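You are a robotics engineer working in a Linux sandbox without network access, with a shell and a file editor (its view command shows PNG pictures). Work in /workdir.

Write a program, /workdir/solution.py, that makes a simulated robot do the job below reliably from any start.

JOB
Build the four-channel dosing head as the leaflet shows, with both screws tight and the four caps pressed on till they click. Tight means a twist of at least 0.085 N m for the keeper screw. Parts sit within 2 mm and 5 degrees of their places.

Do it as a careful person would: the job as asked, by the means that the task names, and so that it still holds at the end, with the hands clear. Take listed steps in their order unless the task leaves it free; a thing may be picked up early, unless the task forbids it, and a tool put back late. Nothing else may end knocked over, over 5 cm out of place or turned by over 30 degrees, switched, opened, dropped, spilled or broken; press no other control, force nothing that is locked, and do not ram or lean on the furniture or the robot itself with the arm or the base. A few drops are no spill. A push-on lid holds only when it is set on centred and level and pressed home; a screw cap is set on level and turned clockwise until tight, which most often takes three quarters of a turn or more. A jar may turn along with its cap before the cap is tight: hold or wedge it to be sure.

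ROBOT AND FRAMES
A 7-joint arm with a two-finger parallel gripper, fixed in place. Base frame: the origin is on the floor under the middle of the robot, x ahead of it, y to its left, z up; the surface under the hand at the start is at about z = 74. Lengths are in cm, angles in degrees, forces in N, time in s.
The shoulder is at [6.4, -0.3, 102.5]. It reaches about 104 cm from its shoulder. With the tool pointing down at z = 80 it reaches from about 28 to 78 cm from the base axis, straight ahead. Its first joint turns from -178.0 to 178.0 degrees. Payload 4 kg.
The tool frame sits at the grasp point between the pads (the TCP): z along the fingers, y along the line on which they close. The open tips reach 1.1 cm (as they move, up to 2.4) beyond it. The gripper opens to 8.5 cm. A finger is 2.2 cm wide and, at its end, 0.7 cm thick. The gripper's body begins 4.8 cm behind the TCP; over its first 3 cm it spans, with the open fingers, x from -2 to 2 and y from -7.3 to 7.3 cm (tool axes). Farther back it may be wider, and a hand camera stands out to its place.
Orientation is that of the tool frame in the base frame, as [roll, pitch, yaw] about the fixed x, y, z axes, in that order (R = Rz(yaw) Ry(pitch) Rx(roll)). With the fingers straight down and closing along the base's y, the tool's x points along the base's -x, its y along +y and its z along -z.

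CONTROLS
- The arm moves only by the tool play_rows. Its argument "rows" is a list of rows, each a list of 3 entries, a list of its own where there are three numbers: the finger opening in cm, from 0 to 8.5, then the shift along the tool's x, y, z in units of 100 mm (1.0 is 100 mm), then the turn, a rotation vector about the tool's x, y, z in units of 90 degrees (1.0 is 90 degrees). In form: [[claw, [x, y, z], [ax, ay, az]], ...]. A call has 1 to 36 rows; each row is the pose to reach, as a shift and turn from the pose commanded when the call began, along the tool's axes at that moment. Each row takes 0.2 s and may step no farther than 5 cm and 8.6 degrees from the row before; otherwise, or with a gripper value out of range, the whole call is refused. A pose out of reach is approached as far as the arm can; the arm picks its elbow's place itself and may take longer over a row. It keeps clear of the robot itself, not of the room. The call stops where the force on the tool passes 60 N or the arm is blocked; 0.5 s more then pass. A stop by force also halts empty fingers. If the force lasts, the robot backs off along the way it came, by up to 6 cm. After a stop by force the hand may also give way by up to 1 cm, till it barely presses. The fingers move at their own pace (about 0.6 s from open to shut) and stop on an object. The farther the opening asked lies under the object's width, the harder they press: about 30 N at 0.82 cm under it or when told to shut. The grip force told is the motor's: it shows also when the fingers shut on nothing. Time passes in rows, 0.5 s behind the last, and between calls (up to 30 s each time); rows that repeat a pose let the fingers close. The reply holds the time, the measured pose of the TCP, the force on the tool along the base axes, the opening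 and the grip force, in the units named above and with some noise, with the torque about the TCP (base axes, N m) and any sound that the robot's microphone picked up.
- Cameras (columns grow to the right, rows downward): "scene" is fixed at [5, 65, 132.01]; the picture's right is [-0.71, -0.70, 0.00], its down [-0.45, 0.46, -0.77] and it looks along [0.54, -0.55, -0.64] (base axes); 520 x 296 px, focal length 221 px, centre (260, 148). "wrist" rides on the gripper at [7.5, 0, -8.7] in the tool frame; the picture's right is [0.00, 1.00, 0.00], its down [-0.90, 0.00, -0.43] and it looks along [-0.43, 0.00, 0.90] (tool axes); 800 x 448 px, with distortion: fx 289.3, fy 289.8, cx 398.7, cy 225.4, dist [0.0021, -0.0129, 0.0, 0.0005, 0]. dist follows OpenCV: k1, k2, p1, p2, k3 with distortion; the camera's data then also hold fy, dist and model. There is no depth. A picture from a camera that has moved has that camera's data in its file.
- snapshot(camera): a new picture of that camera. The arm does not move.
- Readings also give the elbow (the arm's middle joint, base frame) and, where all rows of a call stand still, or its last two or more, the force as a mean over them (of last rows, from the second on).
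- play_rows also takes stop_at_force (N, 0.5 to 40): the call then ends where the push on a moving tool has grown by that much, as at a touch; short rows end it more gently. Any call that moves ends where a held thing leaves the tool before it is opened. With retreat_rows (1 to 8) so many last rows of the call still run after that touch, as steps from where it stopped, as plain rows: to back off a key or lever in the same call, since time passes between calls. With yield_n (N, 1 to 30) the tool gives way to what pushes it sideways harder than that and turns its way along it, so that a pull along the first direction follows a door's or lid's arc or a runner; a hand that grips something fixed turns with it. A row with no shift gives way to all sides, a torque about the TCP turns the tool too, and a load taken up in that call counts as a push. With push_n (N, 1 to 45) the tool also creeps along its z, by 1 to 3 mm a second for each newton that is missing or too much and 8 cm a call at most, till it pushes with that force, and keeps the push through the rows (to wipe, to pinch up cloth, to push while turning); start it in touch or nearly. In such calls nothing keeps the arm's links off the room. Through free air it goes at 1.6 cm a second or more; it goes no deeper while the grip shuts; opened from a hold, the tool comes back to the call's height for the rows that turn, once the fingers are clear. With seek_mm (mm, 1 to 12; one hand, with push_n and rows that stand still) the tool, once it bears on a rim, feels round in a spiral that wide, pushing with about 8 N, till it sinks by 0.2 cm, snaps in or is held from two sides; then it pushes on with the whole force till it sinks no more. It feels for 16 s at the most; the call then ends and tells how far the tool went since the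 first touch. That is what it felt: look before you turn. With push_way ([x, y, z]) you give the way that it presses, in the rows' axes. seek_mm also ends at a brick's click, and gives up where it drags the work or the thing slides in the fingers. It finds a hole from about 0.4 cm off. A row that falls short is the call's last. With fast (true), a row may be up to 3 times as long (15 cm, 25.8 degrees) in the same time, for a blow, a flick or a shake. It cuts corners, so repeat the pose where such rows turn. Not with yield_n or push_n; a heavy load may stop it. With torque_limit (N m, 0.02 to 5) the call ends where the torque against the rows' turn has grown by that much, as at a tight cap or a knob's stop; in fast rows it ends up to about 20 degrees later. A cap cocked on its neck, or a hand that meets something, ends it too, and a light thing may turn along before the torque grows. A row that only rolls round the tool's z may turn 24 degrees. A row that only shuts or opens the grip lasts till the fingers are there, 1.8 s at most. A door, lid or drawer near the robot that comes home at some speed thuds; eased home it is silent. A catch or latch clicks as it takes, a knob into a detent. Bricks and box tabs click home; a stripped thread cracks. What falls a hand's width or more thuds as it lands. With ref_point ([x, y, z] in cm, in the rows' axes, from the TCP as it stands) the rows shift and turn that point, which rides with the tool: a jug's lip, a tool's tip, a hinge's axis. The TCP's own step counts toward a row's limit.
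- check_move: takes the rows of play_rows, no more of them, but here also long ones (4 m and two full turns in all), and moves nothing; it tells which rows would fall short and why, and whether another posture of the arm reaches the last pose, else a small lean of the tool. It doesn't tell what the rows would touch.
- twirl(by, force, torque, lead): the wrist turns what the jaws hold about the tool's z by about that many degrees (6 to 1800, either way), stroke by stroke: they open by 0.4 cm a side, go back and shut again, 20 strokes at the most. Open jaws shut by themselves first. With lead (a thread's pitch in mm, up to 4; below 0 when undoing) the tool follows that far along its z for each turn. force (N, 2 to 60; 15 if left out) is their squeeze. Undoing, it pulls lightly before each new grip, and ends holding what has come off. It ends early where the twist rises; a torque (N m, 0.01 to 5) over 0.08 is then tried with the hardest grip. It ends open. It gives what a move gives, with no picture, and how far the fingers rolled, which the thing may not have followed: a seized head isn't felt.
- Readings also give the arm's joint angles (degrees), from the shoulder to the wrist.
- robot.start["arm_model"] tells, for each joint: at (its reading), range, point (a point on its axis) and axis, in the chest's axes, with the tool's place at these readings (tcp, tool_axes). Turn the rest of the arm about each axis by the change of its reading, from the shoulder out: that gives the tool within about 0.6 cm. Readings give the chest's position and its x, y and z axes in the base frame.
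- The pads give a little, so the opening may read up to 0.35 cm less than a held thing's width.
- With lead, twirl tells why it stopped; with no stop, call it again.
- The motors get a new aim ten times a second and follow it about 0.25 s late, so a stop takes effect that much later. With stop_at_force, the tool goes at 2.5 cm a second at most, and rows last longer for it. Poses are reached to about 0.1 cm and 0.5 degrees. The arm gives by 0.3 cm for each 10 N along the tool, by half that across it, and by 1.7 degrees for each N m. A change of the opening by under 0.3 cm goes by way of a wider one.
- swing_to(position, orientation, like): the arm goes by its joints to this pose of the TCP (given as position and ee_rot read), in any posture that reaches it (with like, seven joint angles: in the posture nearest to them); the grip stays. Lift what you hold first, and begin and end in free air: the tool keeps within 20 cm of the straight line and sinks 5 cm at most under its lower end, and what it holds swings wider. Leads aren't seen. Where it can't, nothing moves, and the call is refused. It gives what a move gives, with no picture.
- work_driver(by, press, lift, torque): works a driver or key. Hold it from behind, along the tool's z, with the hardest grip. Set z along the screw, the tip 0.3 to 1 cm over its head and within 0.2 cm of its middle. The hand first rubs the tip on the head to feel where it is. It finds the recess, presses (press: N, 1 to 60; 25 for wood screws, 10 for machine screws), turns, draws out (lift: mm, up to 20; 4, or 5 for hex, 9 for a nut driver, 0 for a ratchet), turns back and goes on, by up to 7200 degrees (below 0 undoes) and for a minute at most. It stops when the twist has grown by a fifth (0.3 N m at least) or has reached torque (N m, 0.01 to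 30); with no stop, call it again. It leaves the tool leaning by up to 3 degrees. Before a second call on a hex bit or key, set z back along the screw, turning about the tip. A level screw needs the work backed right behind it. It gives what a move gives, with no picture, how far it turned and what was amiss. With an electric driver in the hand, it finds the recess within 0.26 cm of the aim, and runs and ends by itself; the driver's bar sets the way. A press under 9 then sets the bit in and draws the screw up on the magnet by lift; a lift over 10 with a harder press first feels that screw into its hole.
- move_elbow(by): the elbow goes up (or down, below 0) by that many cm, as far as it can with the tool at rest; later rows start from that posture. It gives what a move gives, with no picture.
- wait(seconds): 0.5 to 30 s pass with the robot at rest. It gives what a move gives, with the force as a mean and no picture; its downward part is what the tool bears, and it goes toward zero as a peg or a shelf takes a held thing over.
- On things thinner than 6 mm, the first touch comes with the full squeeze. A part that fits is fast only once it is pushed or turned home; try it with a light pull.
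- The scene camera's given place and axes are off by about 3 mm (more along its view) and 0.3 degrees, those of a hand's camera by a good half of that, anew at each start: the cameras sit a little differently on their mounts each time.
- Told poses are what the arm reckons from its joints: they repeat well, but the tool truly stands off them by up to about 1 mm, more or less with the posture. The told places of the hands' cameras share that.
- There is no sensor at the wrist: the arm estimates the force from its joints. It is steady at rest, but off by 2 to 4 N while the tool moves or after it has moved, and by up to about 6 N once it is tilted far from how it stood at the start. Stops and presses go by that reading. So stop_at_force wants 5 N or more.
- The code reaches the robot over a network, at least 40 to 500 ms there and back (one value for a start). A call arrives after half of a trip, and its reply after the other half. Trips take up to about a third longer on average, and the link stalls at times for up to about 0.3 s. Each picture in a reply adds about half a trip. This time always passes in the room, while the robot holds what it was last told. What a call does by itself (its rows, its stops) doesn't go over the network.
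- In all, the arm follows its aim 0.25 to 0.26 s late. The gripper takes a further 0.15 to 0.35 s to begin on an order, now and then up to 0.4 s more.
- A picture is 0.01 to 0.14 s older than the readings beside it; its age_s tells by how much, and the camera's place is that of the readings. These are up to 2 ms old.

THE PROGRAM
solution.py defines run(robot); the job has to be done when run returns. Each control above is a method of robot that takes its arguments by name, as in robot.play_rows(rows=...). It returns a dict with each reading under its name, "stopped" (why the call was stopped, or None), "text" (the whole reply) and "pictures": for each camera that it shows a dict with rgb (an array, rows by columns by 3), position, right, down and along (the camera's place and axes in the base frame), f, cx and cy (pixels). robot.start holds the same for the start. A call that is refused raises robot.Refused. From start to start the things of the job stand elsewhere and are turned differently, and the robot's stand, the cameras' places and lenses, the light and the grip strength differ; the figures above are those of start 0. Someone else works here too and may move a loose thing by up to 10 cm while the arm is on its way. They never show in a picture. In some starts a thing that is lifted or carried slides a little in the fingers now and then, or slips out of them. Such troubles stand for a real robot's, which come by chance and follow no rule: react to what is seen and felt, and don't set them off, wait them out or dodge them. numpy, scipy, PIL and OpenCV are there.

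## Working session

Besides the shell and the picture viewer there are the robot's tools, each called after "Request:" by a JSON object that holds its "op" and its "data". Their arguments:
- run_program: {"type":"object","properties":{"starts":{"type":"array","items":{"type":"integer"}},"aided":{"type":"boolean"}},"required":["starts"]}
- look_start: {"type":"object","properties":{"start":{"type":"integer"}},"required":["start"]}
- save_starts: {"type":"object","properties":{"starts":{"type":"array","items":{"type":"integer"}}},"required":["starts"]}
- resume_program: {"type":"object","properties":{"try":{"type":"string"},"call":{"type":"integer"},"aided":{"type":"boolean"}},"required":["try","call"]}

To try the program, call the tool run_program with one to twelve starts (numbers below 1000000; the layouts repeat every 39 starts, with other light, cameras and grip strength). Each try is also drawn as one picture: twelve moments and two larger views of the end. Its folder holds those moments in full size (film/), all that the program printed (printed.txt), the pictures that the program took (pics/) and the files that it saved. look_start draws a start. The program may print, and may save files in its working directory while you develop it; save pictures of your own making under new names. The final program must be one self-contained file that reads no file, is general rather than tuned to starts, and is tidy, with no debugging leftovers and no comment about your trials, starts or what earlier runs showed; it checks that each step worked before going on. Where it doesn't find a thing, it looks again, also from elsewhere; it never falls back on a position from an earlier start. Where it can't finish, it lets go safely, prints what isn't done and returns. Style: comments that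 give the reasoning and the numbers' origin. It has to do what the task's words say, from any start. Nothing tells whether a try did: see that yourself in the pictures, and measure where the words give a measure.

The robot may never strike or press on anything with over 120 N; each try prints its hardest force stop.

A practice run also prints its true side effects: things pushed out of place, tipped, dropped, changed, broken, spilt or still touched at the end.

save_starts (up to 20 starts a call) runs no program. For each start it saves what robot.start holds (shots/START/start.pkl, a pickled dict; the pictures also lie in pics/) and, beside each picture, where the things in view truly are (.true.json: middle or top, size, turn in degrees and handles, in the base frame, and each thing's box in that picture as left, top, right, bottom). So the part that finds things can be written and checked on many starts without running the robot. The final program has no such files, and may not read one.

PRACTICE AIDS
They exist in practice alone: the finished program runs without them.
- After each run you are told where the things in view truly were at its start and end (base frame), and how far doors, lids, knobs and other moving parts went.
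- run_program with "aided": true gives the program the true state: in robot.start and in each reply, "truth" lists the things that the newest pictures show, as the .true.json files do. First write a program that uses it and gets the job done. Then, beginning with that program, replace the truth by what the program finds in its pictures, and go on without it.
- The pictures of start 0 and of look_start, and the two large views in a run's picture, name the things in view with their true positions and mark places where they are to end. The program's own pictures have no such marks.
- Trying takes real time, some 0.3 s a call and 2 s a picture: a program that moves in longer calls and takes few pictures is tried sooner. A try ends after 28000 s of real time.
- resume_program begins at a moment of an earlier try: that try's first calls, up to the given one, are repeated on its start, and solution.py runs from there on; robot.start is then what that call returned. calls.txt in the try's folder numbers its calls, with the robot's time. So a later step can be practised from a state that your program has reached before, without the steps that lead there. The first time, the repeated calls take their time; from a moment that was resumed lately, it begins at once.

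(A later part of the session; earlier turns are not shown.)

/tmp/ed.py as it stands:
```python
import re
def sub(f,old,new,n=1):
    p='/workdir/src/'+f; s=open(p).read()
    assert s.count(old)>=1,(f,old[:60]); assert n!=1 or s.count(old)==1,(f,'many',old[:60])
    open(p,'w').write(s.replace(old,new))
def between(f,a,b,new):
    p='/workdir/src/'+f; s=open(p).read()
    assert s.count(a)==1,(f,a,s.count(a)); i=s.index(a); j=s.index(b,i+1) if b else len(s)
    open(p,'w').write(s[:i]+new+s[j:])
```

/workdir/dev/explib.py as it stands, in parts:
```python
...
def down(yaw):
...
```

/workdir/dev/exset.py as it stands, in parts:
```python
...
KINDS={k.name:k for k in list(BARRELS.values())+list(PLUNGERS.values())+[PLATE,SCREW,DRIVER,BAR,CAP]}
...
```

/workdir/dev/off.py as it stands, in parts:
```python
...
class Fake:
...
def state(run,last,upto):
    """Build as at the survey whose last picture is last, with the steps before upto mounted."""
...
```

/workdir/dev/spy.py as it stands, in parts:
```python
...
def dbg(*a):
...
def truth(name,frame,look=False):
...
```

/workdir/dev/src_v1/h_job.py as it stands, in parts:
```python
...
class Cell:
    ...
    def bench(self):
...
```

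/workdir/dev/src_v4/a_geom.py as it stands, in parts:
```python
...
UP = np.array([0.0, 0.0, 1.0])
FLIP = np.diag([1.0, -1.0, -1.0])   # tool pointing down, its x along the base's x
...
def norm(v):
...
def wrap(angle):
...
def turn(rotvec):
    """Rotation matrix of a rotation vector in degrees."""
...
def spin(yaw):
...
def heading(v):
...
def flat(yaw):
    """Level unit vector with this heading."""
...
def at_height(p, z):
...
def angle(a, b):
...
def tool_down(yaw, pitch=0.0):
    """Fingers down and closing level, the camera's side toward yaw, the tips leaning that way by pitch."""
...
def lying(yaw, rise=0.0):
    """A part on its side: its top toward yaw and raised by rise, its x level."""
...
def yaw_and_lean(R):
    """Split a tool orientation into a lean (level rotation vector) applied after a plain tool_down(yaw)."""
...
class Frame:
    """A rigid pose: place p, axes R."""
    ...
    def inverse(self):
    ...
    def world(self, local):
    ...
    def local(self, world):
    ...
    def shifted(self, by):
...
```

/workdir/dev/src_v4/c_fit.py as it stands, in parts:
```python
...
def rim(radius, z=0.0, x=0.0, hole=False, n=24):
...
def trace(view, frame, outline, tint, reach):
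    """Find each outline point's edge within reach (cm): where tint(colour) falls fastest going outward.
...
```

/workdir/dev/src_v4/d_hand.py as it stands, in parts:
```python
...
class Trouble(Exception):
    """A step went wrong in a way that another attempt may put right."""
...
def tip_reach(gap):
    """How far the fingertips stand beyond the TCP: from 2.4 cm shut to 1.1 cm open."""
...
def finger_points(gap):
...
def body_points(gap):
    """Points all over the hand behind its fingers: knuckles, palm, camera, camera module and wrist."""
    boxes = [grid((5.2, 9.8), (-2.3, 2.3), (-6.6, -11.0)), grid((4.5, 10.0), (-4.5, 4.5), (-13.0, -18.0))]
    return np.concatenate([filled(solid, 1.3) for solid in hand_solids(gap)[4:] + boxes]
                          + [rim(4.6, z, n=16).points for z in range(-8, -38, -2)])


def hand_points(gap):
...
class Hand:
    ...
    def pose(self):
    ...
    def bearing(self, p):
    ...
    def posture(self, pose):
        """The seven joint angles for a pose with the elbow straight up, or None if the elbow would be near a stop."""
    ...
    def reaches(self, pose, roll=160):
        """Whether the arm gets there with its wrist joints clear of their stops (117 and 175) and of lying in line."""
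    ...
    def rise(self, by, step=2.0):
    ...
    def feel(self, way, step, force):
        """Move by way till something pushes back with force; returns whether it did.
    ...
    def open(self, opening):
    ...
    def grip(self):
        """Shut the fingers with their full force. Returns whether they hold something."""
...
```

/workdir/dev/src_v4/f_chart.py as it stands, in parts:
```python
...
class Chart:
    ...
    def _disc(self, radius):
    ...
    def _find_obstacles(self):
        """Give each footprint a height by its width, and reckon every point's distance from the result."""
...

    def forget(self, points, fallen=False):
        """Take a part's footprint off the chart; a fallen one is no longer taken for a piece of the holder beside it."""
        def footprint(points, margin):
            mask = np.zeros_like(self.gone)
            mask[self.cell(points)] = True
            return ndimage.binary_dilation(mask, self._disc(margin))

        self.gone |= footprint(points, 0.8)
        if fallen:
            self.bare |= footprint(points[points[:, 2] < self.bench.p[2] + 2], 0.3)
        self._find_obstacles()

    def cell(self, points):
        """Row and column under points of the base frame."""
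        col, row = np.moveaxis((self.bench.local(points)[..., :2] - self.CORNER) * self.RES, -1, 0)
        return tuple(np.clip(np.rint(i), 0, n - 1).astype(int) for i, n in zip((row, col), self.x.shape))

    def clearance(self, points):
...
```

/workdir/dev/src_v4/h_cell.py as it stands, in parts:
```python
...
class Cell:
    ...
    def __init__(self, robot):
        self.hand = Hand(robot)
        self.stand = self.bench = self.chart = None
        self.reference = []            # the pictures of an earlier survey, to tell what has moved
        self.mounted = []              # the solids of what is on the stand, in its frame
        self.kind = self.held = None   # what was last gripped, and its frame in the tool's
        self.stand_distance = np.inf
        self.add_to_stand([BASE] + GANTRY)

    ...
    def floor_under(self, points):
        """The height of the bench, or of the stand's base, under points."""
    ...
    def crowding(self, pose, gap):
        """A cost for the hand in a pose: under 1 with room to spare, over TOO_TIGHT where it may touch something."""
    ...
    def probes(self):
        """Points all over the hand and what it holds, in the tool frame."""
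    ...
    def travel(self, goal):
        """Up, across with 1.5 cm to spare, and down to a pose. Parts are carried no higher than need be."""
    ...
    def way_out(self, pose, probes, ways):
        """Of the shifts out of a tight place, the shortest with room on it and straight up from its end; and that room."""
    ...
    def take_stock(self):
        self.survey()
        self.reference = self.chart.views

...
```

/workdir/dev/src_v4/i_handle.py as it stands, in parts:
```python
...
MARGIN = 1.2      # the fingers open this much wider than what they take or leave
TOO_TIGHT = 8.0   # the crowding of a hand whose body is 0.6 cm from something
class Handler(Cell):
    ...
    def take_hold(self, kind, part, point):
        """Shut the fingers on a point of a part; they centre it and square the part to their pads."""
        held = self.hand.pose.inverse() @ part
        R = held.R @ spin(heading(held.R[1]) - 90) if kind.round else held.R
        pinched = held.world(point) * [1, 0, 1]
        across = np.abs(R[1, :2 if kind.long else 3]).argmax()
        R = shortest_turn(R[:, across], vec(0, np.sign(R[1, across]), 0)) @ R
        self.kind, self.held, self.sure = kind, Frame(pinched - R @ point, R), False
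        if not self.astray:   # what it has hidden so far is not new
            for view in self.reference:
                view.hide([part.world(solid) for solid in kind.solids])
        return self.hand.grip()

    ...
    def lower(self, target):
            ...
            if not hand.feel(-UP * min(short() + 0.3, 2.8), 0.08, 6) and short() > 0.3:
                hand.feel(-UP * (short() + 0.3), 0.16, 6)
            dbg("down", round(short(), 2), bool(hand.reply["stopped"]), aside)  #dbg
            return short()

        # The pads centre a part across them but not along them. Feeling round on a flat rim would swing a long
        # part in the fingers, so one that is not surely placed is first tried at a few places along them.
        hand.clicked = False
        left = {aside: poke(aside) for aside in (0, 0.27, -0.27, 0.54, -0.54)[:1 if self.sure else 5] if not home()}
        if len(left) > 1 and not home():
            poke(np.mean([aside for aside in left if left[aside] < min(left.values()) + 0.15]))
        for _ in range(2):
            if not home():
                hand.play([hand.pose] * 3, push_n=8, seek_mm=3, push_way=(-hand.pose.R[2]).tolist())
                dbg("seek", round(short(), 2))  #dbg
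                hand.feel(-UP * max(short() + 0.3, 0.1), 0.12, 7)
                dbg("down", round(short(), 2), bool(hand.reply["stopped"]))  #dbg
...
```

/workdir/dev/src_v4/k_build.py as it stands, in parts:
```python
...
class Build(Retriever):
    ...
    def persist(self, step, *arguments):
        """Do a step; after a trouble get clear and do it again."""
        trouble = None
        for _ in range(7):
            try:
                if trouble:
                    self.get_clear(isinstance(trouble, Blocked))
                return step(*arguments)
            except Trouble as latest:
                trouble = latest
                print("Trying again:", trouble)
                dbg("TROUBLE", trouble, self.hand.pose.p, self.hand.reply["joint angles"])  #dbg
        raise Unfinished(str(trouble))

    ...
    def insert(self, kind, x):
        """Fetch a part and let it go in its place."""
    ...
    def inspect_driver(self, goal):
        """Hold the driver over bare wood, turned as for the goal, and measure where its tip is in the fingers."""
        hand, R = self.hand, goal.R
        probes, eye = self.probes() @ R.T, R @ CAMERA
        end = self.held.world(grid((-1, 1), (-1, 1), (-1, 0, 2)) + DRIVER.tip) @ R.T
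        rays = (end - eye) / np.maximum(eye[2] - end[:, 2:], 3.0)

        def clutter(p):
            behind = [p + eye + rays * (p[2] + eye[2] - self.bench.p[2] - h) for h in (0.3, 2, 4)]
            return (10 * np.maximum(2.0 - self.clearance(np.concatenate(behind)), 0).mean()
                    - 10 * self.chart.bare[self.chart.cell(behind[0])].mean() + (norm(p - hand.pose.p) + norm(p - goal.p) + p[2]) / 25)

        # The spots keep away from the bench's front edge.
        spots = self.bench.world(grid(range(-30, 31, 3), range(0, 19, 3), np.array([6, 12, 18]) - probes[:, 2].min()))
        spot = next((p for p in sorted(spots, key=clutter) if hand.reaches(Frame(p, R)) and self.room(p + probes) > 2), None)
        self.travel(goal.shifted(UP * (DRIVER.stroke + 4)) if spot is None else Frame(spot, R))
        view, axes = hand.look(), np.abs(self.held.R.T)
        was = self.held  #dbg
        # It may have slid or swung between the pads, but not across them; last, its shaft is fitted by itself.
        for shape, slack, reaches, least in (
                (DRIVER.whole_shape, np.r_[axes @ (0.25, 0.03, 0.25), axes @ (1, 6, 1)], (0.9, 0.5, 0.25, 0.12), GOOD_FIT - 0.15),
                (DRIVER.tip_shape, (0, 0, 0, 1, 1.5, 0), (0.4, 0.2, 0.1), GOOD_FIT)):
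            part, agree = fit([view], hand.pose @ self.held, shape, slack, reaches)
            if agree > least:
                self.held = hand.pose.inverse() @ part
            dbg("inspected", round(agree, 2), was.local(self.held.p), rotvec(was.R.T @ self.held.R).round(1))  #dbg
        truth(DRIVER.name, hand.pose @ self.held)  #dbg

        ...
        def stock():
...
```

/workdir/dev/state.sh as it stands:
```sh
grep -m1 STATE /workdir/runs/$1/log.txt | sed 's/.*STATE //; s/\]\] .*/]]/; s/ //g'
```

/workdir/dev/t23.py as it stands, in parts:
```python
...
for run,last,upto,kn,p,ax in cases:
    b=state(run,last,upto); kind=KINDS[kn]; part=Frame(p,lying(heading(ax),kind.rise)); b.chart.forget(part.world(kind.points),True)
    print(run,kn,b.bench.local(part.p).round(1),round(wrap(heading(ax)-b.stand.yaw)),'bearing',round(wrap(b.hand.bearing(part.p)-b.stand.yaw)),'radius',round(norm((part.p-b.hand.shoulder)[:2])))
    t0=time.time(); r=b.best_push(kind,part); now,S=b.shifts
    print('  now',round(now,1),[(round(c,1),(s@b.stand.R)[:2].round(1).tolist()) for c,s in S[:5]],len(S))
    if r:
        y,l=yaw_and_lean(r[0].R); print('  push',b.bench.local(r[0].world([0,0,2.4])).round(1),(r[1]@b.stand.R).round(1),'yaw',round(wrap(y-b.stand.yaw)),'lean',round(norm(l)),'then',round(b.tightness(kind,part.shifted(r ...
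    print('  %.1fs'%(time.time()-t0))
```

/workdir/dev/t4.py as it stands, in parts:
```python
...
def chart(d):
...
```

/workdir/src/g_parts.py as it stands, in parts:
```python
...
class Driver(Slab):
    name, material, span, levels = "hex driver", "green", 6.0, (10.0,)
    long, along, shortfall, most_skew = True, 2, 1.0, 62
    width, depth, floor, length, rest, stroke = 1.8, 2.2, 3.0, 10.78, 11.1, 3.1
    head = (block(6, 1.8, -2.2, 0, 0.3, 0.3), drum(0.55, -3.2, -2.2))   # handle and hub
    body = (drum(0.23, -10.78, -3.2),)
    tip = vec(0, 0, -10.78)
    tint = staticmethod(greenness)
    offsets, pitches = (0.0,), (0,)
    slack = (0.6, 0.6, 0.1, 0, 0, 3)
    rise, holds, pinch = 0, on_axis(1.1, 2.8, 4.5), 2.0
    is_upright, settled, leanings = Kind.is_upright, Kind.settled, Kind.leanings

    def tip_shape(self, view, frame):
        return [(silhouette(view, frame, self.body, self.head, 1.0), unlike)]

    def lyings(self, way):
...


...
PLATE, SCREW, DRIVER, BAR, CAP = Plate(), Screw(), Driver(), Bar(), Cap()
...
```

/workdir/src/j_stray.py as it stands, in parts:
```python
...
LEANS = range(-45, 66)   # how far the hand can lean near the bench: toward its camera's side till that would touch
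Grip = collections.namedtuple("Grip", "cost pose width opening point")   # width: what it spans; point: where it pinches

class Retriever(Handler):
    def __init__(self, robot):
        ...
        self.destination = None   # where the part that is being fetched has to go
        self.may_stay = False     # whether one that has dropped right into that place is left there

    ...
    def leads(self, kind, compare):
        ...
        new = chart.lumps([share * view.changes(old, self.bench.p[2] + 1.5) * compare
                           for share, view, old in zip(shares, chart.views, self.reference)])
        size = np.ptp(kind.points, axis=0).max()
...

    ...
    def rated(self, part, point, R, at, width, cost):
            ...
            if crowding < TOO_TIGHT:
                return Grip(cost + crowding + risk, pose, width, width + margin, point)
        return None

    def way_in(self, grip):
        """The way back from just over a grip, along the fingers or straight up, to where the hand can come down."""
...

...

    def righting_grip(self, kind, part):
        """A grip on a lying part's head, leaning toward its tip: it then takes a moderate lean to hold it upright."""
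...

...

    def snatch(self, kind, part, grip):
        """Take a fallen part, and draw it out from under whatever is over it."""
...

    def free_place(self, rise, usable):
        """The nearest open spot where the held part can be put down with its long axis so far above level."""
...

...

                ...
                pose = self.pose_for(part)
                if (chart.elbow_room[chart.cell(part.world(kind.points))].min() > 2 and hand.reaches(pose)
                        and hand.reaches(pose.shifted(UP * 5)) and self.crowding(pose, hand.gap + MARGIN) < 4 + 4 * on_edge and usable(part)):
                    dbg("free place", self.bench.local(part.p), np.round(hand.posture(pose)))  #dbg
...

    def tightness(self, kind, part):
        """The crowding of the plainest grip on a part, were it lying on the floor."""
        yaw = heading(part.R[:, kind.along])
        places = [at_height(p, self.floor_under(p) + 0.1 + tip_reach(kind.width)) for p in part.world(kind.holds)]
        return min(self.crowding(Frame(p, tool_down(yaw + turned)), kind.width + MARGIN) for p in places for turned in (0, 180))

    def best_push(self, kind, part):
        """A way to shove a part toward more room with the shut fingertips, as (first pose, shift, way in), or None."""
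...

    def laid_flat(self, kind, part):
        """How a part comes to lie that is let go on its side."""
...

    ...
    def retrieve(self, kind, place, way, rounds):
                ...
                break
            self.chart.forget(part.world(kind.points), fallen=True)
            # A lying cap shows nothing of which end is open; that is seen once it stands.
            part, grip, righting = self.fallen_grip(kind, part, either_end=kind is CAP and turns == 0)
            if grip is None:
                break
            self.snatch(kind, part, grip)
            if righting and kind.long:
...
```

```bash
cd /workdir; cat > /tmp/e3.py <<'E'
import sys; sys.path.insert(0,'/tmp')
from ed import *
j='j_stray.py'
between(j,'    def snatch(self, kind, part, grip):','    def free_place(','''    def come_down(self, pose, opening, spare):
        """Bring the fingertips down beside a part, to spare above the floor; returns how far above a pose that is.

        The floor is felt for, as the part's height is known less well."""
        hand = self.hand
        self.tried.append(pose)
        hand.opening = opening
        self.travel(pose.shifted(UP * 0.8 + self.way_in(pose, opening)[0]))
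        if hand.feel(pose.p + UP * 0.8 - hand.pose.p, 0.3, 9):
            raise Trouble("something is in the way of the fingers")
        if not hand.feel(pose.p - UP * (0.23 + spare) - hand.pose.p, 0.08, 5):
            return 0.0
        hand.rise(spare)
        dbg("touched", hand.pose.p - pose.p)  #dbg
        return hand.pose.p[2] - pose.p[2]

    def snatch(self, kind, part, grip):
        """Take a fallen part, and draw it out from under whatever is over it."""
        hand, way = self.hand, self.way_in(grip.pose, grip.opening)[0]
        dbg("snatch", round(grip.cost, 2), yaw_and_lean(grip.pose.R), round(grip.width, 2), grip.point, way, np.round(hand.posture(grip.pose)))  #dbg
        # The tips reach farther as they shut.
        growth = (tip_reach(kind.width if grip.width < 5.5 else grip.width) - tip_reach(grip.opening)) * -grip.pose.R[2, 2]
        high = self.come_down(grip.pose, grip.opening, 0.12 + growth)
        if high > 0.65:
            raise Trouble("the fingers do not get down beside the %s" % kind.name)
        if not self.take_hold(kind, part.shifted(UP * np.clip(high, -0.4, 0.1)), grip.point):
            hand.open(grip.opening)
            raise Trouble("the fingers missed the %s" % kind.name)
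        self.tried.pop()
        dbg("snatched", hand.gap, hand.reply["ft_force"])  #dbg
        hand.rise(0.7, 0.3)
        back = -flat(yaw_and_lean(hand.pose.R)[0])
        ways = [UP, way] + [turned @ back * distance for turned in map(spin, (0, 45, -45, 180)) for distance in (3, 6, 9)]
        hand.feel(self.way_out(hand.pose, self.probes(), ways)[0], 0.3, 12)
        truth(kind.name, hand.pose @ self.held, look=True)  #dbg

    def tightness(self, kind, part):
        """The crowding of the plainest grip on a part, were it lying on the floor."""
        yaw = heading(part.R[:, kind.along])
        places = [at_height(p, self.floor_under(p) + 0.1 + tip_reach(kind.width)) for p in part.world(kind.holds)]
        return min(self.crowding(Frame(p, tool_down(yaw + turned)), kind.width + MARGIN) for p in places for turned in (0, 180))

    def best_push(self, kind, part, enough):
        """A way to push a part to a place of less than enough tightness with the shut fingertips, as (first pose, shift)."""
        points, shifts = part.world(kind.points), []
        for way in map(flat, heading(part.R[:, kind.along]) + np.arange(0, 360, 22.5)):
            for length in itertools.takewhile(lambda length: self.clearance(points + UP * 0.4 + way * length).min() > -0.1,
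                                              (1.5, 3, 4.5, 6, 8, 10, 12, 15)):
                then = self.tightness(kind, part.shifted(way * length))
                shifts += [(np.log(then + 1) + length / 20, way, length)] * int(then < enough)
        attitudes = [tool_down(yaw, pitch) for pitch in (0, 15, -15, 30, -30, 45, 60) for yaw in range(0, 360, 15)]
        fingers = [finger_points(0.0) @ R.T for R in attitudes]
        ends = [finger[finger[:, 2] < finger[:, 2].min() + 1.2] for finger in fingers]
        for (_, way, length), point in itertools.product(sorted(shifts, key=lambda shift: shift[0]), part.world(kind.holds)):
            met = points[np.abs((points - point) @ np.cross(way, UP)) < 1.2]   # the strip that the fingertips sweep
            for R, tips in zip(attitudes, ends):
                p = point - tips.mean(0)
                p -= way * (((p + tips) @ way).max() - (met @ way).min() + 0.3)
                floor = max(self.floor_under(p + tips + way * along).max() for along in (0, length))
                start = Frame(at_height(p, floor + 0.15 - tips[:, 2].min()), R)
                path = [start.shifted(way * along) for along in np.linspace(0, length, 2 + int(length / 1.5))]
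                if (floor < met[:, 2].max() - 0.5 and not self.was_tried(start) and self.hand.reaches(start) and self.hand.reaches(path[-1])
                        and all(self.crowding(pose, 0) < TOO_TIGHT for pose in path) and self.way_in(start, 0)[1] > 0.1):
                    return start, way * length
        return None

    def nudge(self, start, shift):
        """Push with the fingertips, no harder than moves a small part, and go out the way they came in."""
        dbg("nudge", self.bench.local(start.world([0, 0, 2.4])), shift @ self.bench.R, yaw_and_lean(start.R))  #dbg
        self.come_down(start, 0.0, 0.15)
        self.hand.feel(shift, 0.3, 7)
        dbg("nudged", self.hand.pose.p - start.p - shift, self.hand.reply["ft_force"])  #dbg
        self.hand.feel(start.p + UP * 0.8 - self.hand.pose.p, 0.5, 12)

''')
between(j,'    def tightness(self, kind, part):\n        """The crowding of the plainest grip on a part, were it lying on the floor."""\n        yaw = heading(part.R[:, kind.along])\n        places = [at_height(p, self.floor_under(p) + 0.1 + tip_reach(kind.width)) for p in part.world(kind.holds)]\n        return min(self.crowding(Frame(p, tool_down(yaw + turned)), kind.width + MARGIN) for p in places for turned in (0, 180))\n\n    def best_push(self, kind, part):','    def laid_flat(','')
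between(j,'    def way_in(self, grip):','    def righting_grip(','''    def was_tried(self, pose):
        """Whether the fingers have come down in vain within 1.5 cm and 26 degrees of this pose."""
        return any(norm(pose.p - old.p) < 1.5 and np.trace(pose.R.T @ old.R) > 2.8 for old in self.tried)

    def way_in(self, pose, opening):
        """The way back from just over a pose, along the fingers or straight up, to where the hand can come down."""
        ways = [-pose.R[:, 2] * distance for distance in (3, 6, 9, 12)] + [UP * 3]
        return self.way_out(pose.shifted(UP * 0.8), hand_points(opening), ways)

    def first_feasible(self, grips):
        ranked = sorted(filter(None, grips), key=lambda grip: grip.cost)
        return next((grip for grip in ranked if self.way_in(grip.pose, grip.opening)[1] > 0.1), None)

''')
sub(j,'return Grip(cost + crowding + risk, pose,','return Grip(cost + crowding + risk + 4 * self.was_tried(pose), pose,')
sub(j,'''        self.may_stay = False     #''','''        self.tried = []           # the poses in which the fingers came down beside a part without getting it
        self.may_stay = False     #''')
sub(j,'''            self.chart.forget(part.world(kind.points), fallen=True)''','''            self.chart.forget(part.world(kind.points), self.stock)''')
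sub(j,'''            if grip is None:
                break
''','''            # Grips that cost over 5 hold only half of the time; a push to open bench is surer.
            push = not (grip and grip.cost < 5) and self.best_push(kind, part, 5 if grip else np.inf)
            if push:
                self.nudge(*push)
                raise Trouble("the %s first had to be pushed out of a tight place" % kind.name)
            if grip is None:
                break
''')
sub(j,'zip(shares, chart.views, self.reference)','zip(shares, chart.views, self.stock.views)')
sub(j,'''                if (chart.elbow_room[chart.cell(part.world(kind.points))].min() > 2 and hand.reaches(pose)
                        and hand.reaches(pose.shifted(UP * 5)) and self''','''                if (chart.elbow_room[chart.cell(part.world(kind.points))].min() > 2 and hand.reaches(pose) and hand.posture(pose)[1] < 72
                        and hand.reaches(pose.shifted(UP * 5)) and self''')
sub('i_handle.py','for view in self.reference:','for view in self.stock.views:')
sub('k_build.py','for view in self.reference:','for view in self.stock.views:')
sub('h_cell.py','''        self.reference = []            # the pictures of an earlier survey, to tell what has moved
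''','''        self.stock = None              # an earlier chart, to tell what has moved
''')
sub('h_cell.py','self.reference = self.chart.views','self.stock = self.chart')
between('f_chart.py','    def forget(self','    def cell(self','''    def forget(self, points, earlier=None):
        """Take a part's footprint off the chart. For one that has fallen, an earlier chart shows what stands beside it."""
        def footprint(points, margin):
            mask = np.zeros_like(self.gone)
            mask[self.cell(points)] = True
            return ndimage.binary_dilation(mask, self._disc(margin))

        own = True
        if earlier:
            own = (earlier.height == 0) | footprint(points, 0)
            self.bare |= footprint(points[points[:, 2] < self.bench.p[2] + 2], 0.3) & own
        self.gone |= footprint(points, 0.8) & own
        self._find_obstacles()

''')
sub('d_hand.py','[rim(4.6, z, n=16).points for z in range(-8, -38, -2)]','[rim(3.9 if z > -14 else 4.6, z, n=16).points for z in range(-8, -38, -2)]')
sub('k_build.py','axes @ (1, 6, 1)]','axes @ (1, 6 if self.sure else 1.5, 1)]')
sub('k_build.py','for _ in range(7):','for _ in range(9):')
sub('g_parts.py','long, along, shortfall, most_skew = True, 2, 1.0, 62','long, along, shortfall, most_skew = True, 2, 1.5, 62')
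sub('i_handle.py','(0, 0.27, -0.27, 0.54, -0.54)[:1 if self.sure else 5]','(0, 0.27, -0.27, 0.54, -0.54, 0.81, -0.81)[:1 if self.sure else 5 + 2 * kind.long]')
E
python /tmp/e3.py; grep -n "reference\|fallen=" src/*.py dev/spy.py dev/res.py dev/drop.py; cat dev/res.py
```

```text
src/j_stray.py:38:        """Lumps of a part's colour: those that are surely new since the reference survey, and less likely ones."""

def restore(robot,state,done):
    """A Build as it is after so many steps."""
    b=Build(robot); steps=b.steps()
    b.stand=Frame(state[0],spin(state[1])); b.bench=b.stand.shifted(-UP*BEAM_HEIGHT); b.hand.fix=Frame(state[2],turn(state[3]))
    b.hand.opening=b.hand.gap
    k=[w for w,_ in steps].index(done)
    for w,f in steps[:k]:
        if getattr(f,'func',None)==b.mount:
            kind,x=f.args; solids=[s+[x,0,kind.seat] for s in kind.solids]; b.mounted+=solids; b.add_to_stand(solids)
    return b,[steps[1]]+steps[k:]
def run(robot):
    robot=Spy(robot)
    b,steps=restore(robot,STATE,FROM)
    try:
        for w,f in steps:
            f()
            if w==TILL: break
    except Unfinished as r: dbg("GAVE UP",r)
    b.persist(b.withdraw)
```

```bash
cd /workdir; python - <<'E'
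p='src/a_geom.py'; s=open(p).read()
doc='''"""Builds the four-channel dosing head in the leaflet's order: barrels, keeper plate, screws, plungers, drive bar, caps.

The hand camera finds the stand, charts the bench and measures each part from close by before it is taken. Every
part is felt into its place, pressed home and checked by its height; the screws are checked by twist and height.
A part that has slipped or been moved is looked for again and, if it lies, set upright.

Lengths are in cm, angles in degrees, forces in N."""
'''
if not s.startswith('"""'): open(p,'w').write(doc+s)
E
python dev/mk.py; cd dev; sed -i 's/b.chart.forget(part.world(kind.points),True)/b.chart.forget(part.world(kind.points))/; s/r=b.best_push(kind,part); now,S=b.shifts/b.tried=[]; r=b.best_push(kind,part,np.inf); now=b.tightness(kind,part); S=[]; g=b.shifting_grip(kind,part); print("  grip",g and g.cost)/' t23.py; OMP_NUM_THREADS=1 python t23.py; cat mk.py; cat spy.py
```

```text
2215 lines
025_start1 yellow plunger [-1.   2.8  2.4] -175 bearing 100 radius 58
  grip None
  now 61.8 [] 0
  push [6.9 3.  2. ] [-1.5 -0.1  0. ] yaw 90 lean 15 then 62.3
  20.2s
025_start37 yellow plunger [-2.8  2.7  2.5] 179 bearing 81 radius 46
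  grip None
  now 77.8 [] 0
  push [5.2 2.  2.3] [-10.    0.1   0. ] yaw 90 lean 30 then 0.1
  10.4s
025_start5 yellow barrel [ 4.8 -1.5  2.6] -35 bearing 84 radius 53
  grip None
  now 75.1 [] 0
  push [0.  4.2 2. ] [ 0.3 -1.5  0. ] yaw 90 lean 15 then 75.1
  17.7s
025_start5 yellow barrel [1.6 4.4 2.6] -5 bearing 88 radius 59
  grip 8.682984574074348
  now 67.1 [] 0
  push [3.2 2.8 2. ] [-8.8  4.7  0. ] yaw 90 lean 15 then 0.0
  8.0s
025_start38 blue barrel [-6.8 -7.5  1. ] 177 bearing 109 radius 49
  grip 12.096346003102614
  now 73.7 [] 0
  5.0s
import glob,sys,re
src=''.join(open(f).read() for f in sorted(glob.glob('/workdir/src/*.py')))
if 'final' in sys.argv:
    src=''.join(l for l in src.splitlines(True) if not l.rstrip().endswith('#dbg'))
else:
    src+='\n'+open('/workdir/dev/spy.py').read()+'\n'+'\n'.join(a for a in sys.argv[1:] if '=' in a)+'\n'
    for a in sys.argv[1:]:
        if a.endswith('.py'): src+=open('/workdir/dev/'+a).read()
compile(src,'s','exec'); open('/workdir/solution.py','w').write(src); print(len(src.splitlines()),'lines')
import json, pickle
np.set_printoptions(precision=2,suppress=True,linewidth=200)
ARM_X=6.0
SPY=None
class Spy:
    def __init__(s,robot):
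        global SPY; SPY=s
        robot.start.setdefault('arm_model',{'point':[[ARM_X,0,0]]}); s.r=robot; s.start=robot.start; s.Refused=robot.Refused; s.last=robot.start; s.T=[]; s.hist=[]; s.n=0; s.calls=0
        s.f=open('log.txt','w'); s.j=open('shots.jsonl','w')
    def __getattr__(s,n):
        def f(**kw):
            r=getattr(s.r,n)(**kw); s.calls+=1
            if n=='snapshot':
                s.T=r.get('truth',[]); s.n+=1; s.hist.append(s.T)
                s.j.write(json.dumps(dict(n=s.n,call=s.calls,truth=s.T,hand={k:s.last[k] for k in ('time','position','ee_rot','finger_gap')}),default=lambda a:np.asarray(a).tolist())+'\n'); s.j.flush()
            else:
                s.last=r
                x=[l for l in r['text'].split('\n') if not l.startswith(('time','position','ee_rot','ft_force','torque:','finger_gap','grip_force','joint','elbow','chest','truth','mean force','turned','stops so far')) and 'as much as was asked' not in l and 'stops so far' not in l and 'approached as far' not in l*(n=='move_elbow')]
                if x: dbg('   >',n,' / '.join(x)[:300])
            return r
        return f
def dbg(*a):
    print('%4d c%-3d p%-3d'%(SPY.last['time'],SPY.calls,SPY.n),*a,file=SPY.f,flush=True)
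NAMES={'blue':'wide','yellow':'narrow'}
def truth(name,frame,look=False):
    if look and 'truth' in SPY.start: SPY.snapshot(camera='wrist')
    w=[NAMES.get(x,x) for x in name.split()]
    ts=[t for t in SPY.T if all(x in t['name'] for x in w) and 'holder' not in t['name']]
    if not ts: return
    if frame is None: return dbg('     TRUE',[(t['name'][7:],t['foot_top_z'][1],t['tilt']) for t in ts])
    mid={'barrel':-3.85,'plunger':-2.2,'screw':-1.05,'cap':-.75,'plate':-.3,'bar':-.5,'driver':-5.39}[w[-1]]
    c=frame.world([0,0,mid]); t=min(ts,key=lambda t:norm(t['centre']-c))
    R=Rotation.from_euler('xyz',SPY.last['ee_rot'],degrees=True).as_matrix(); e=spin(-heading(R[:,0]))@(np.array(t['centre'])-c)
    dbg('     TRUE-est',e,'top',t['foot_top_z'][1],'tilt',t['tilt'],'vs %.1f'%np.degrees(np.arccos(min(1,frame.R[2,2]))),'BIG'*int(norm(e)>.3))
def alltruth(name):
    w=[NAMES.get(x,x) for x in name.split()]
    dbg('     ALL',{(tuple(t['centre']),tuple(t['foot_top_z']),t['yaw'],t['tilt']) for T in SPY.hist[-8:] for t in T if all(x in t['name'] for x in w) and 'holder' not in t['name']})
```

```bash
cd /workdir; cat > /tmp/e4.py <<'E'
import sys; sys.path.insert(0,'/tmp')
from ed import *
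j='j_stray.py'
between(j,'    def best_push(self','    def nudge(','''    def best_push(self, kind, part, enough):
        """A way to push a part with the driver's tip to less than enough tightness, as (the tip's first pose, shift)."""
        points, shifts = part.world(kind.points), []
        for way in map(flat, heading(part.R[:, kind.along]) + np.arange(0, 360, 22.5)):
            for length in itertools.takewhile(lambda length: self.clearance(points + UP * 0.4 + way * length).min() > -0.1,
                                              (1.5, 3, 4.5, 6, 8, 10, 12, 15)):
                then = self.tightness(kind, part.shifted(way * length))
                shifts += [(np.log(then + 1) + length / 20, way, length)] * int(then < enough)
        leans = [turn(flat(side) * lean) for lean in (0, 12, 24, 35, 45) for side in range(0, 360, 30 if lean else 360)]
        shaft = np.outer(np.arange(0.15, 7.5, 0.3), UP)
        for (_, way, length), point in itertools.product(sorted(shifts, key=lambda shift: shift[0]), part.world(kind.holds)):
            steps = np.outer(np.linspace(0, length, 2 + int(length / 0.5)), way)
            for lean in leans:
                line = at_height(point, self.floor_under(point) + 0.2) + shaft @ lean.T
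                # The shaft starts 0.3 cm behind the first of the part that lies in its way.
                apart = line[:, None] - points
                ahead = apart @ way
                met = (apart ** 2).sum(-1) - ahead ** 2 < 0.4 ** 2
                line = line - way * (ahead[met].max(initial=-99) + 0.55)
                if met.any() and self.clearance((line[2:] + steps[:, None]).reshape(-1, 3)).min() > 0.4:
                    for yaw in range(0, 360, 30):
                        start = Frame(line[0], lean @ spin(yaw)) @ Frame(-DRIVER.tip) @ DRIVER_IN_HAND.inverse()
                        if (not self.was_tried(start) and self.hand.reaches(start) and self.hand.reaches(start.shifted(steps[-1]))
                                and all(self.crowding(start.shifted(step), DRIVER.width) < 3 for step in steps[::3])):
                            return start, way * length
        return None

''')
sub(j,'Grip = collections','DRIVER_IN_HAND = Frame([0, 0, 0.2], FLIP)\nGrip = collections')
E
cp src/j_stray.py dev/j_fingerpush.py; python /tmp/e4.py; cd dev; sed -i 's/r\[0\].world(\[0,0,2.4\])/r[0].world([0,0,11])/; s/b.chart.forget(part.world(kind.points))/b.chart.forget(part.world(kind.points),state(run,13,upto).chart)/' t23.py;  OMP_NUM_THREADS=1 python t23.py
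```

```text
025_start1 yellow plunger [-1.   2.8  2.4] -175 bearing 100 radius 58
  grip None
  now 61.8 [] 0
  push [-2.6  1.6  1.9] [2.4 7.6 0. ] yaw 45 lean 12 then 0.0
  8.1s
025_start37 yellow plunger [-2.8  2.7  2.5] 179 bearing 81 radius 46
  grip None
  now 77.8 [] 0
  push [-2.2  1.3  1.9] [0.1 8.  0. ] yaw 90 lean 12 then 0.0
  6.4s
025_start5 yellow barrel [ 4.8 -1.5  2.6] -35 bearing 84 radius 53
  grip None
  now 75.1 [] 0
  push [ 4.  -2.4  1.9] [0.3 1.5 0. ] yaw 45 lean 24 then 68.0
  7.5s
025_start5 yellow barrel [1.6 4.4 2.6] -5 bearing 88 radius 59
  grip 8.682984574074348
  now 67.1 [] 0
  push [0.1 3.1 1.9] [2.8 5.3 0. ] yaw 45 lean 0 then 0.0
  5.1s
025_start38 blue barrel [-6.8 -7.5  1. ] 177 bearing 109 radius 49
  grip 6.669849693863699
  now 67.7 [] 0
  push [ 1.4 -7.9  0.3] [-15.    0.7   0. ] yaw 45 lean 0 then 0.0
  4.8s
```

```bash
cd /workdir/dev; cat > t24.py <<'E'
from exset import *
import multiprocessing as mp
def job(a):
    run,last,upto,kn=a
    b=state(run,last,upto); kind=KINDS[kn]; rng=np.random.default_rng(0); b.hand.opening=8.5
    corners=np.concatenate(kind.solids); out=[]; plain=b.hand.reaches
    def wide(pose,roll=160):
        q=b.hand.posture(pose)
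        return plain(pose,roll) or q is not None and q[5]<60 and abs(wrap(yaw_and_lean(pose.R)[0]-b.hand.bearing(pose.p)))<100
    for n in range(12):
        while 1:
            p=b.bench.world([rng.uniform(-10,10),rng.uniform(-4,4),0]); R=lying(rng.uniform(0,360) if n%2 else b.bench.yaw+rng.choice([0,180])+rng.normal(0,15),kind.rise)
            part=Frame(at_height(p,b.floor_under(p)-(corners@R.T)[:,2].min()),R); P=part.world(kind.points)
            if (b.floor_under(P)>75).mean()>.8 and b.clearance(P+UP*.15).min()>.0: break
        s='%s %s %4d %3.0f'%(kn[-7:],b.bench.local(part.p)[:2].round(1),wrap(heading(part.R[:,2])-b.bench.yaw),b.tightness(kind,part))
        for b.hand.reaches in (plain,wide):
            r=b.best_push(kind,part,np.inf)
            s+=' | %s'%('%s lean %.0f >%.0f'%((r[1]@b.bench.R)[:2].round(0),angle(r[0].R[:,2],-UP),b.tightness(kind,part.shifted(r[1]))) if r else '-')
        out.append(s)
    return run+' r %d\n'%norm((b.stand.p-b.hand.shoulder)[:2])+'\n'.join(out)
if __name__=='__main__':
    with mp.Pool(2) as P:
        for s in P.imap(job,[('025_start1',177,'plunger 3','yellow plunger'),('025_start37',161,'plunger 2','yellow plunger'),('025_start5',86,'barrel 3','yellow barrel'),('025_start37',161,'cap 3','cap')]): print(s,flush=True)
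E
time OMP_NUM_THREADS=1 OPENBLAS_NUM_THREADS=1 timeout 550 python t24.py
```

```text
025_start1 r 55
plunger [ 2.7 -1.8]    1  88 | [ 0. -8.] lean 35 >0 | [ 0. -8.] lean 35 >0
plunger [4.6 0.3]   21  77 | [ 4. -9.] lean 45 >0 | [ 4. -9.] lean 45 >0
plunger [ 6.3 -4. ]  -34  74 | [-3. -5.] lean 0 >0 | [-3. -5.] lean 0 >0
plunger [3.4 1.2]  -93   1 | [1. 1.] lean 45 >0 | [1. 1.] lean 45 >0
plunger [-2.3  4. ]  173  62 | [1. 6.] lean 12 >0 | [1. 6.] lean 12 >0
plunger [-3.6  0.8]  166  65 | [  2. -10.] lean 45 >0 | [  2. -10.] lean 45 >0
plunger [-2.2  3.1] -158  60 | [2. 6.] lean 12 >0 | [2. 6.] lean 12 >0
plunger [ 2.5 -3.3]  -15  68 | [ 4. -7.] lean 12 >0 | [ 4. -7.] lean 12 >0
plunger [-3.3 -2.8] -173  74 | [ 1. -8.] lean 12 >0 | [ 1. -8.] lean 12 >0
plunger [ 1.6 -1.6]  -73  39 | [0. 4.] lean 45 >0 | [0. 4.] lean 45 >0
plunger [2.6 3.4]   15  68 | [4. 7.] lean 12 >0 | [4. 7.] lean 12 >0
plunger [2.4 4. ]   26  67 | [2. 6.] lean 0 >0 | [2. 6.] lean 0 >0
025_start37 r 43
plunger [ 2.7 -1.8]    1  88 | [-11.  -5.] lean 24 >0 | [-11.  -5.] lean 24 >0
plunger [4.6 0.3]   66  26 | [-0. -3.] lean 0 >0 | [-0. -3.] lean 0 >0
plunger [ 6.3 -4. ]  -34  74 | [ 4. -3.] lean 35 >0 | [ 4. -3.] lean 35 >0
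plunger [3.4 1.2]  -48  68 | [0. 4.] lean 35 >0 | [0. 4.] lean 35 >0
plunger [-2.3  4. ]  173  62 | [1. 6.] lean 0 >0 | [1. 6.] lean 0 >0
plunger [3.  1.5] -130  68 | [-0.  3.] lean 35 >0 | [-0.  3.] lean 35 >0
plunger [-3.8 -0.1] -168  60 | [-7. 10.] lean 45 >0 | [-7. 10.] lean 45 >0
plunger [-2.8  0.6] -154  68 | [3. 8.] lean 24 >0 | [3. 8.] lean 24 >0
plunger [-1.   2.4]  -17  68 | [-0.  6.] lean 24 >0 | [-0.  6.] lean 24 >0
plunger [-0.  -0.6]  -46  68 | [0. 6.] lean 24 >0 | [0. 6.] lean 24 >0
plunger [9.9 3.6]    0  64 | [3. 7.] lean 12 >0 | [3. 7.] lean 12 >0
plunger [-0.1  0.2]   12  66 | [ 6. -8.] lean 45 >8 | [ 6. -8.] lean 45 >8
025_start5 r 54
 barrel [ 2.7 -1.8]    1  75 | [ 0. -8.] lean 45 >0 | [ 0. -8.] lean 45 >0
 barrel [4.6 0.3]   21  77 | [-4. -9.] lean 45 >0 | [-4. -9.] lean 45 >0
 barrel [ 6.3 -4. ]  -34  74 | [-1. -6.] lean 12 >0 | [-1. -6.] lean 12 >0
 barrel [-2.2 -2.9]  -55  97 | [ 1. -6.] lean 45 >0 | [ 1. -6.] lean 45 >0
 barrel [ 0.5 -1.5]   -1 101 | [-4. -9.] lean 45 >0 | [-4. -9.] lean 45 >0
 barrel [-3.6  0.8]  166  66 | [-10.  -6.] lean 45 >13 | [-13.  -8.] lean 35 >9
 barrel [ 2.5 -3.3]    5  65 | [-5. -6.] lean 12 >0 | [-5. -6.] lean 12 >0
 barrel [-3.3 -2.8] -152  81 | [-2. -8.] lean 35 >0 | [-2. -8.] lean 35 >0
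 barrel [-1.9 -2.4]  172  59 | [-4. -7.] lean 24 >0 | [-4. -7.] lean 24 >0
 barrel [-4.   1.4]  116  68 | [-2. -6.] lean 45 >0 | [-2. -6.] lean 45 >0
 barrel [2.6 3.4]   -9  67 | [1. 6.] lean 0 >0 | [1. 6.] lean 0 >0
 barrel [-0.  -0.6]  -91   8 | [-1.  3.] lean 12 >0 | [-1.  3.] lean 12 >0
025_start37 r 43
cap [ 2.7 -1.8]    1  92 | [-10. -11.] lean 35 >3 | [-10. -11.] lean 35 >3
cap [6.3 3.3]  -51  67 | [1. 4.] lean 12 >0 | [1. 4.] lean 12 >0
cap [4.6 0.3]  -18  82 | [-14.   5.] lean 35 >33 | [-14.   5.] lean 35 >33
cap [ 6.3 -4. ]   38  67 | [  4. -14.] lean 0 >0 | [  4. -14.] lean 0 >0
cap [ 0.8 -1.6]   15 120 | [-12.  -9.] lean 35 >0 | [-12.  -9.] lean 35 >0
cap [-9.4 -3. ]  -28 172 | [-1. -8.] lean 45 >0 | [-1. -8.] lean 45 >0
cap [2.9 0.9]  168  83 | [10.  7.] lean 35 >27 | [10.  7.] lean 35 >27
cap [ 3.8 -0.9]  138  96 | [-3. -8.] lean 35 >0 | [-3. -8.] lean 35 >0
cap [4.4 0.2]    5  57 | [-1. -0.] lean 35 >51 | [-1. -0.] lean 35 >51
cap [-0.3  3.1]   66  90 | [-2.  6.] lean 24 >0 | [-2.  6.] lean 24 >0
cap [-2.8  0.6]   20  80 | [-1. -1.] lean 35 >77 | [-1. -1.] lean 35 >77
cap [-3.2 -0.9]   50  93 | [-6. -8.] lean 45 >0 | [-6. -8.] lean 45 >0
real	0m20.894s
user	0m39.368s
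sys	0m1.050s
```

```bash
cd /workdir; sed -n 1,40p src/j_stray.py | cut -c1-160; grep -n "def " src/j_stray.py; sed -n '/def best_push/,/def free_place/p' src/j_stray.py; sed -n '/def retrieve/,$p' src/j_stray.py
```

```text
# ---------------------------------------------------------------- parts that have fallen or been moved
LEANS = range(-45, 66)   # how far the hand can lean near the bench: toward its camera's side till that would touch
DRIVER_IN_HAND = Frame([0, 0, 0.2], FLIP)
Grip = collections.namedtuple("Grip", "cost pose width opening point")   # width: what it spans; point: where it pinches


class Retriever(Handler):
    def __init__(self, robot):
        super().__init__(robot)
        self.destination = None   # where the part that is being fetched has to go
        self.tried = []           # the poses in which the fingers came down beside a part without getting it
        self.may_stay = False     # whether one that has dropped right into that place is left there

    def obtain(self, kind):
        """Get a part of this kind into the fingers, held so that it can be set in upright, unless it may stay."""
        if not self.astray and self.pick_sighted(kind):
            return
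        self.astray = True
        for shift in (0, -5, 4):
            self.survey(shift)
            self.taken = []
            likely, unlikely = self.leads(kind, compare=shift == 0)
            if (any(self.retrieve(kind, lump.place, lump.way, 2) for lump in likely)
                    or shift == 0 and self.destination and self.retrieve(kind, self.destination.world(kind.blob), self.destination.yaw, 1)
                    or self.pick_sighted(kind)
                    or any(self.retrieve(kind, lump.place, lump.way, 1) for lump in unlikely)):
                self.astray = False
                return
        raise Unfinished("no %s can be found that the hand could take" % kind.name)

    def pick_sighted(self, kind):
        """Take a part that the chart shows as it came; one that has just gone from there is not looked for twice."""
        sighted = [part for part in kind.sightings(self.chart) if all(norm((part.p - p)[:2]) > 1.0 for p in self.taken)]
        return any(self.pick(kind, part) for part in sighted[:3 if self.astray else 1])

    def leads(self, kind, compare):
        """Lumps of a part's colour: those that are surely new since the reference survey, and less likely ones."""
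        chart, mounted = self.chart, self.on_stand(self.mounted)
10:    def __init__(self, robot):
16:    def obtain(self, kind):
33:    def pick_sighted(self, kind):
38:    def leads(self, kind, compare):
53:    def viewpoints(self, place):
69:    def examine(self, kind, place, way, rounds):
87:    def recognise(self, kind, views, place, way):
92:        def there(attitudes):
116:    def rated(self, part, point, R, at, width, cost):
132:    def was_tried(self, pose):
136:    def way_in(self, pose, opening):
141:    def first_feasible(self, grips):
145:    def righting_grip(self, kind, part):
157:    def shifting_grip(self, kind, part):
162:        def grips(rolls, offsets):
183:    def come_down(self, pose, opening, spare):
199:    def snatch(self, kind, part, grip):
219:    def tightness(self, kind, part):
225:    def best_push(self, kind, part, enough):
252:    def nudge(self, start, shift):
260:    def free_place(self, rise, usable):
264:        def misfit(pitch):
282:    def laid_flat(self, kind, part):
287:    def lay_aside(self, standing):
301:    def can_be_righted(self, kind, part):
309:    def in_place(self, kind, part):
314:    def fallen_grip(self, kind, part, either_end):
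327:    def retrieve(self, kind, place, way, rounds):
    def best_push(self, kind, part, enough):
        """A way to push a part with the driver's tip to less than enough tightness, as (the tip's first pose, shift)."""
        points, shifts = part.world(kind.points), []
        for way in map(flat, heading(part.R[:, kind.along]) + np.arange(0, 360, 22.5)):
            for length in itertools.takewhile(lambda length: self.clearance(points + UP * 0.4 + way * length).min() > -0.1,
                                              (1.5, 3, 4.5, 6, 8, 10, 12, 15)):
                then = self.tightness(kind, part.shifted(way * length))
                shifts += [(np.log(then + 1) + length / 20, way, length)] * int(then < enough)
        leans = [turn(flat(side) * lean) for lean in (0, 12, 24, 35, 45) for side in range(0, 360, 30 if lean else 360)]
        shaft = np.outer(np.arange(0.15, 7.5, 0.3), UP)
        for (_, way, length), point in itertools.product(sorted(shifts, key=lambda shift: shift[0]), part.world(kind.holds)):
            steps = np.outer(np.linspace(0, length, 2 + int(length / 0.5)), way)
            for lean in leans:
                line = at_height(point, self.floor_under(point) + 0.2) + shaft @ lean.T
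                # The shaft starts 0.3 cm behind the first of the part that lies in its way.
                apart = line[:, None] - points
                ahead = apart @ way
                met = (apart ** 2).sum(-1) - ahead ** 2 < 0.4 ** 2
                line = line - way * (ahead[met].max(initial=-99) + 0.55)
                if met.any() and self.clearance((line[2:] + steps[:, None]).reshape(-1, 3)).min() > 0.4:
                    for yaw in range(0, 360, 30):
                        start = Frame(line[0], lean @ spin(yaw)) @ Frame(-DRIVER.tip) @ DRIVER_IN_HAND.inverse()
                        if (not self.was_tried(start) and self.hand.reaches(start) and self.hand.reaches(start.shifted(steps[-1]))
                                and all(self.crowding(start.shifted(step), DRIVER.width) < 3 for step in steps[::3])):
                            return start, way * length
        return None

    def nudge(self, start, shift):
        """Push with the fingertips, no harder than moves a small part, and go out the way they came in."""
        dbg("nudge", self.bench.local(start.world([0, 0, 2.4])), shift @ self.bench.R, yaw_and_lean(start.R))  #dbg
        self.come_down(start, 0.0, 0.15)
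        self.hand.feel(shift, 0.3, 7)
        dbg("nudged", self.hand.pose.p - start.p - shift, self.hand.reply["ft_force"])  #dbg
        self.hand.feel(start.p + UP * 0.8 - self.hand.pose.p, 0.5, 12)

    def free_place(self, rise, usable):
    def retrieve(self, kind, place, way, rounds):
        """Take up the part at a place, however it lies. Returns False if none is there, or none that can be taken.

        A long part is held so that it can go in as it is; any other is first stood on the bench."""
        part = self.examine(kind, place, way, rounds)
        if part is None:
            return False
        if self.may_stay and self.in_place(kind, part):
            return True
        for turns in range(7):
            upright = kind.is_upright(part)
            if upright and self.pick(kind, self.resting(kind, part)):
                return True
            if upright and kind.long:
                break
            self.chart.forget(part.world(kind.points), self.stock)
            # A lying cap shows nothing of which end is open; that is seen once it stands.
            part, grip, righting = self.fallen_grip(kind, part, either_end=kind is CAP and turns == 0)
            # Grips that cost over 5 hold only half of the time; a push to open bench is surer.
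            push = not (grip and grip.cost < 5) and self.best_push(kind, part, 5 if grip else np.inf)
            if push:
                self.nudge(*push)
                raise Trouble("the %s first had to be pushed out of a tight place" % kind.name)
            if grip is None:
                break
            self.snatch(kind, part, grip)
            if righting and kind.long:
                return True
            place = self.lay_aside(standing=righting or upright)
            part = self.examine(kind, place.world(kind.blob), place.yaw, 2)
            if part is None:
                raise Trouble("the %s is not where it was put" % kind.name)
            if kind is CAP and max(abs(part.R[2, 2]), abs(place.R[2, 2])) < 0.7 and part.R[:, 2] @ place.R[:, 2] < 0:
                part = kind.reversed(part)
        if turns:
            raise Trouble("the %s could not be set right" % kind.name)
        return False
```

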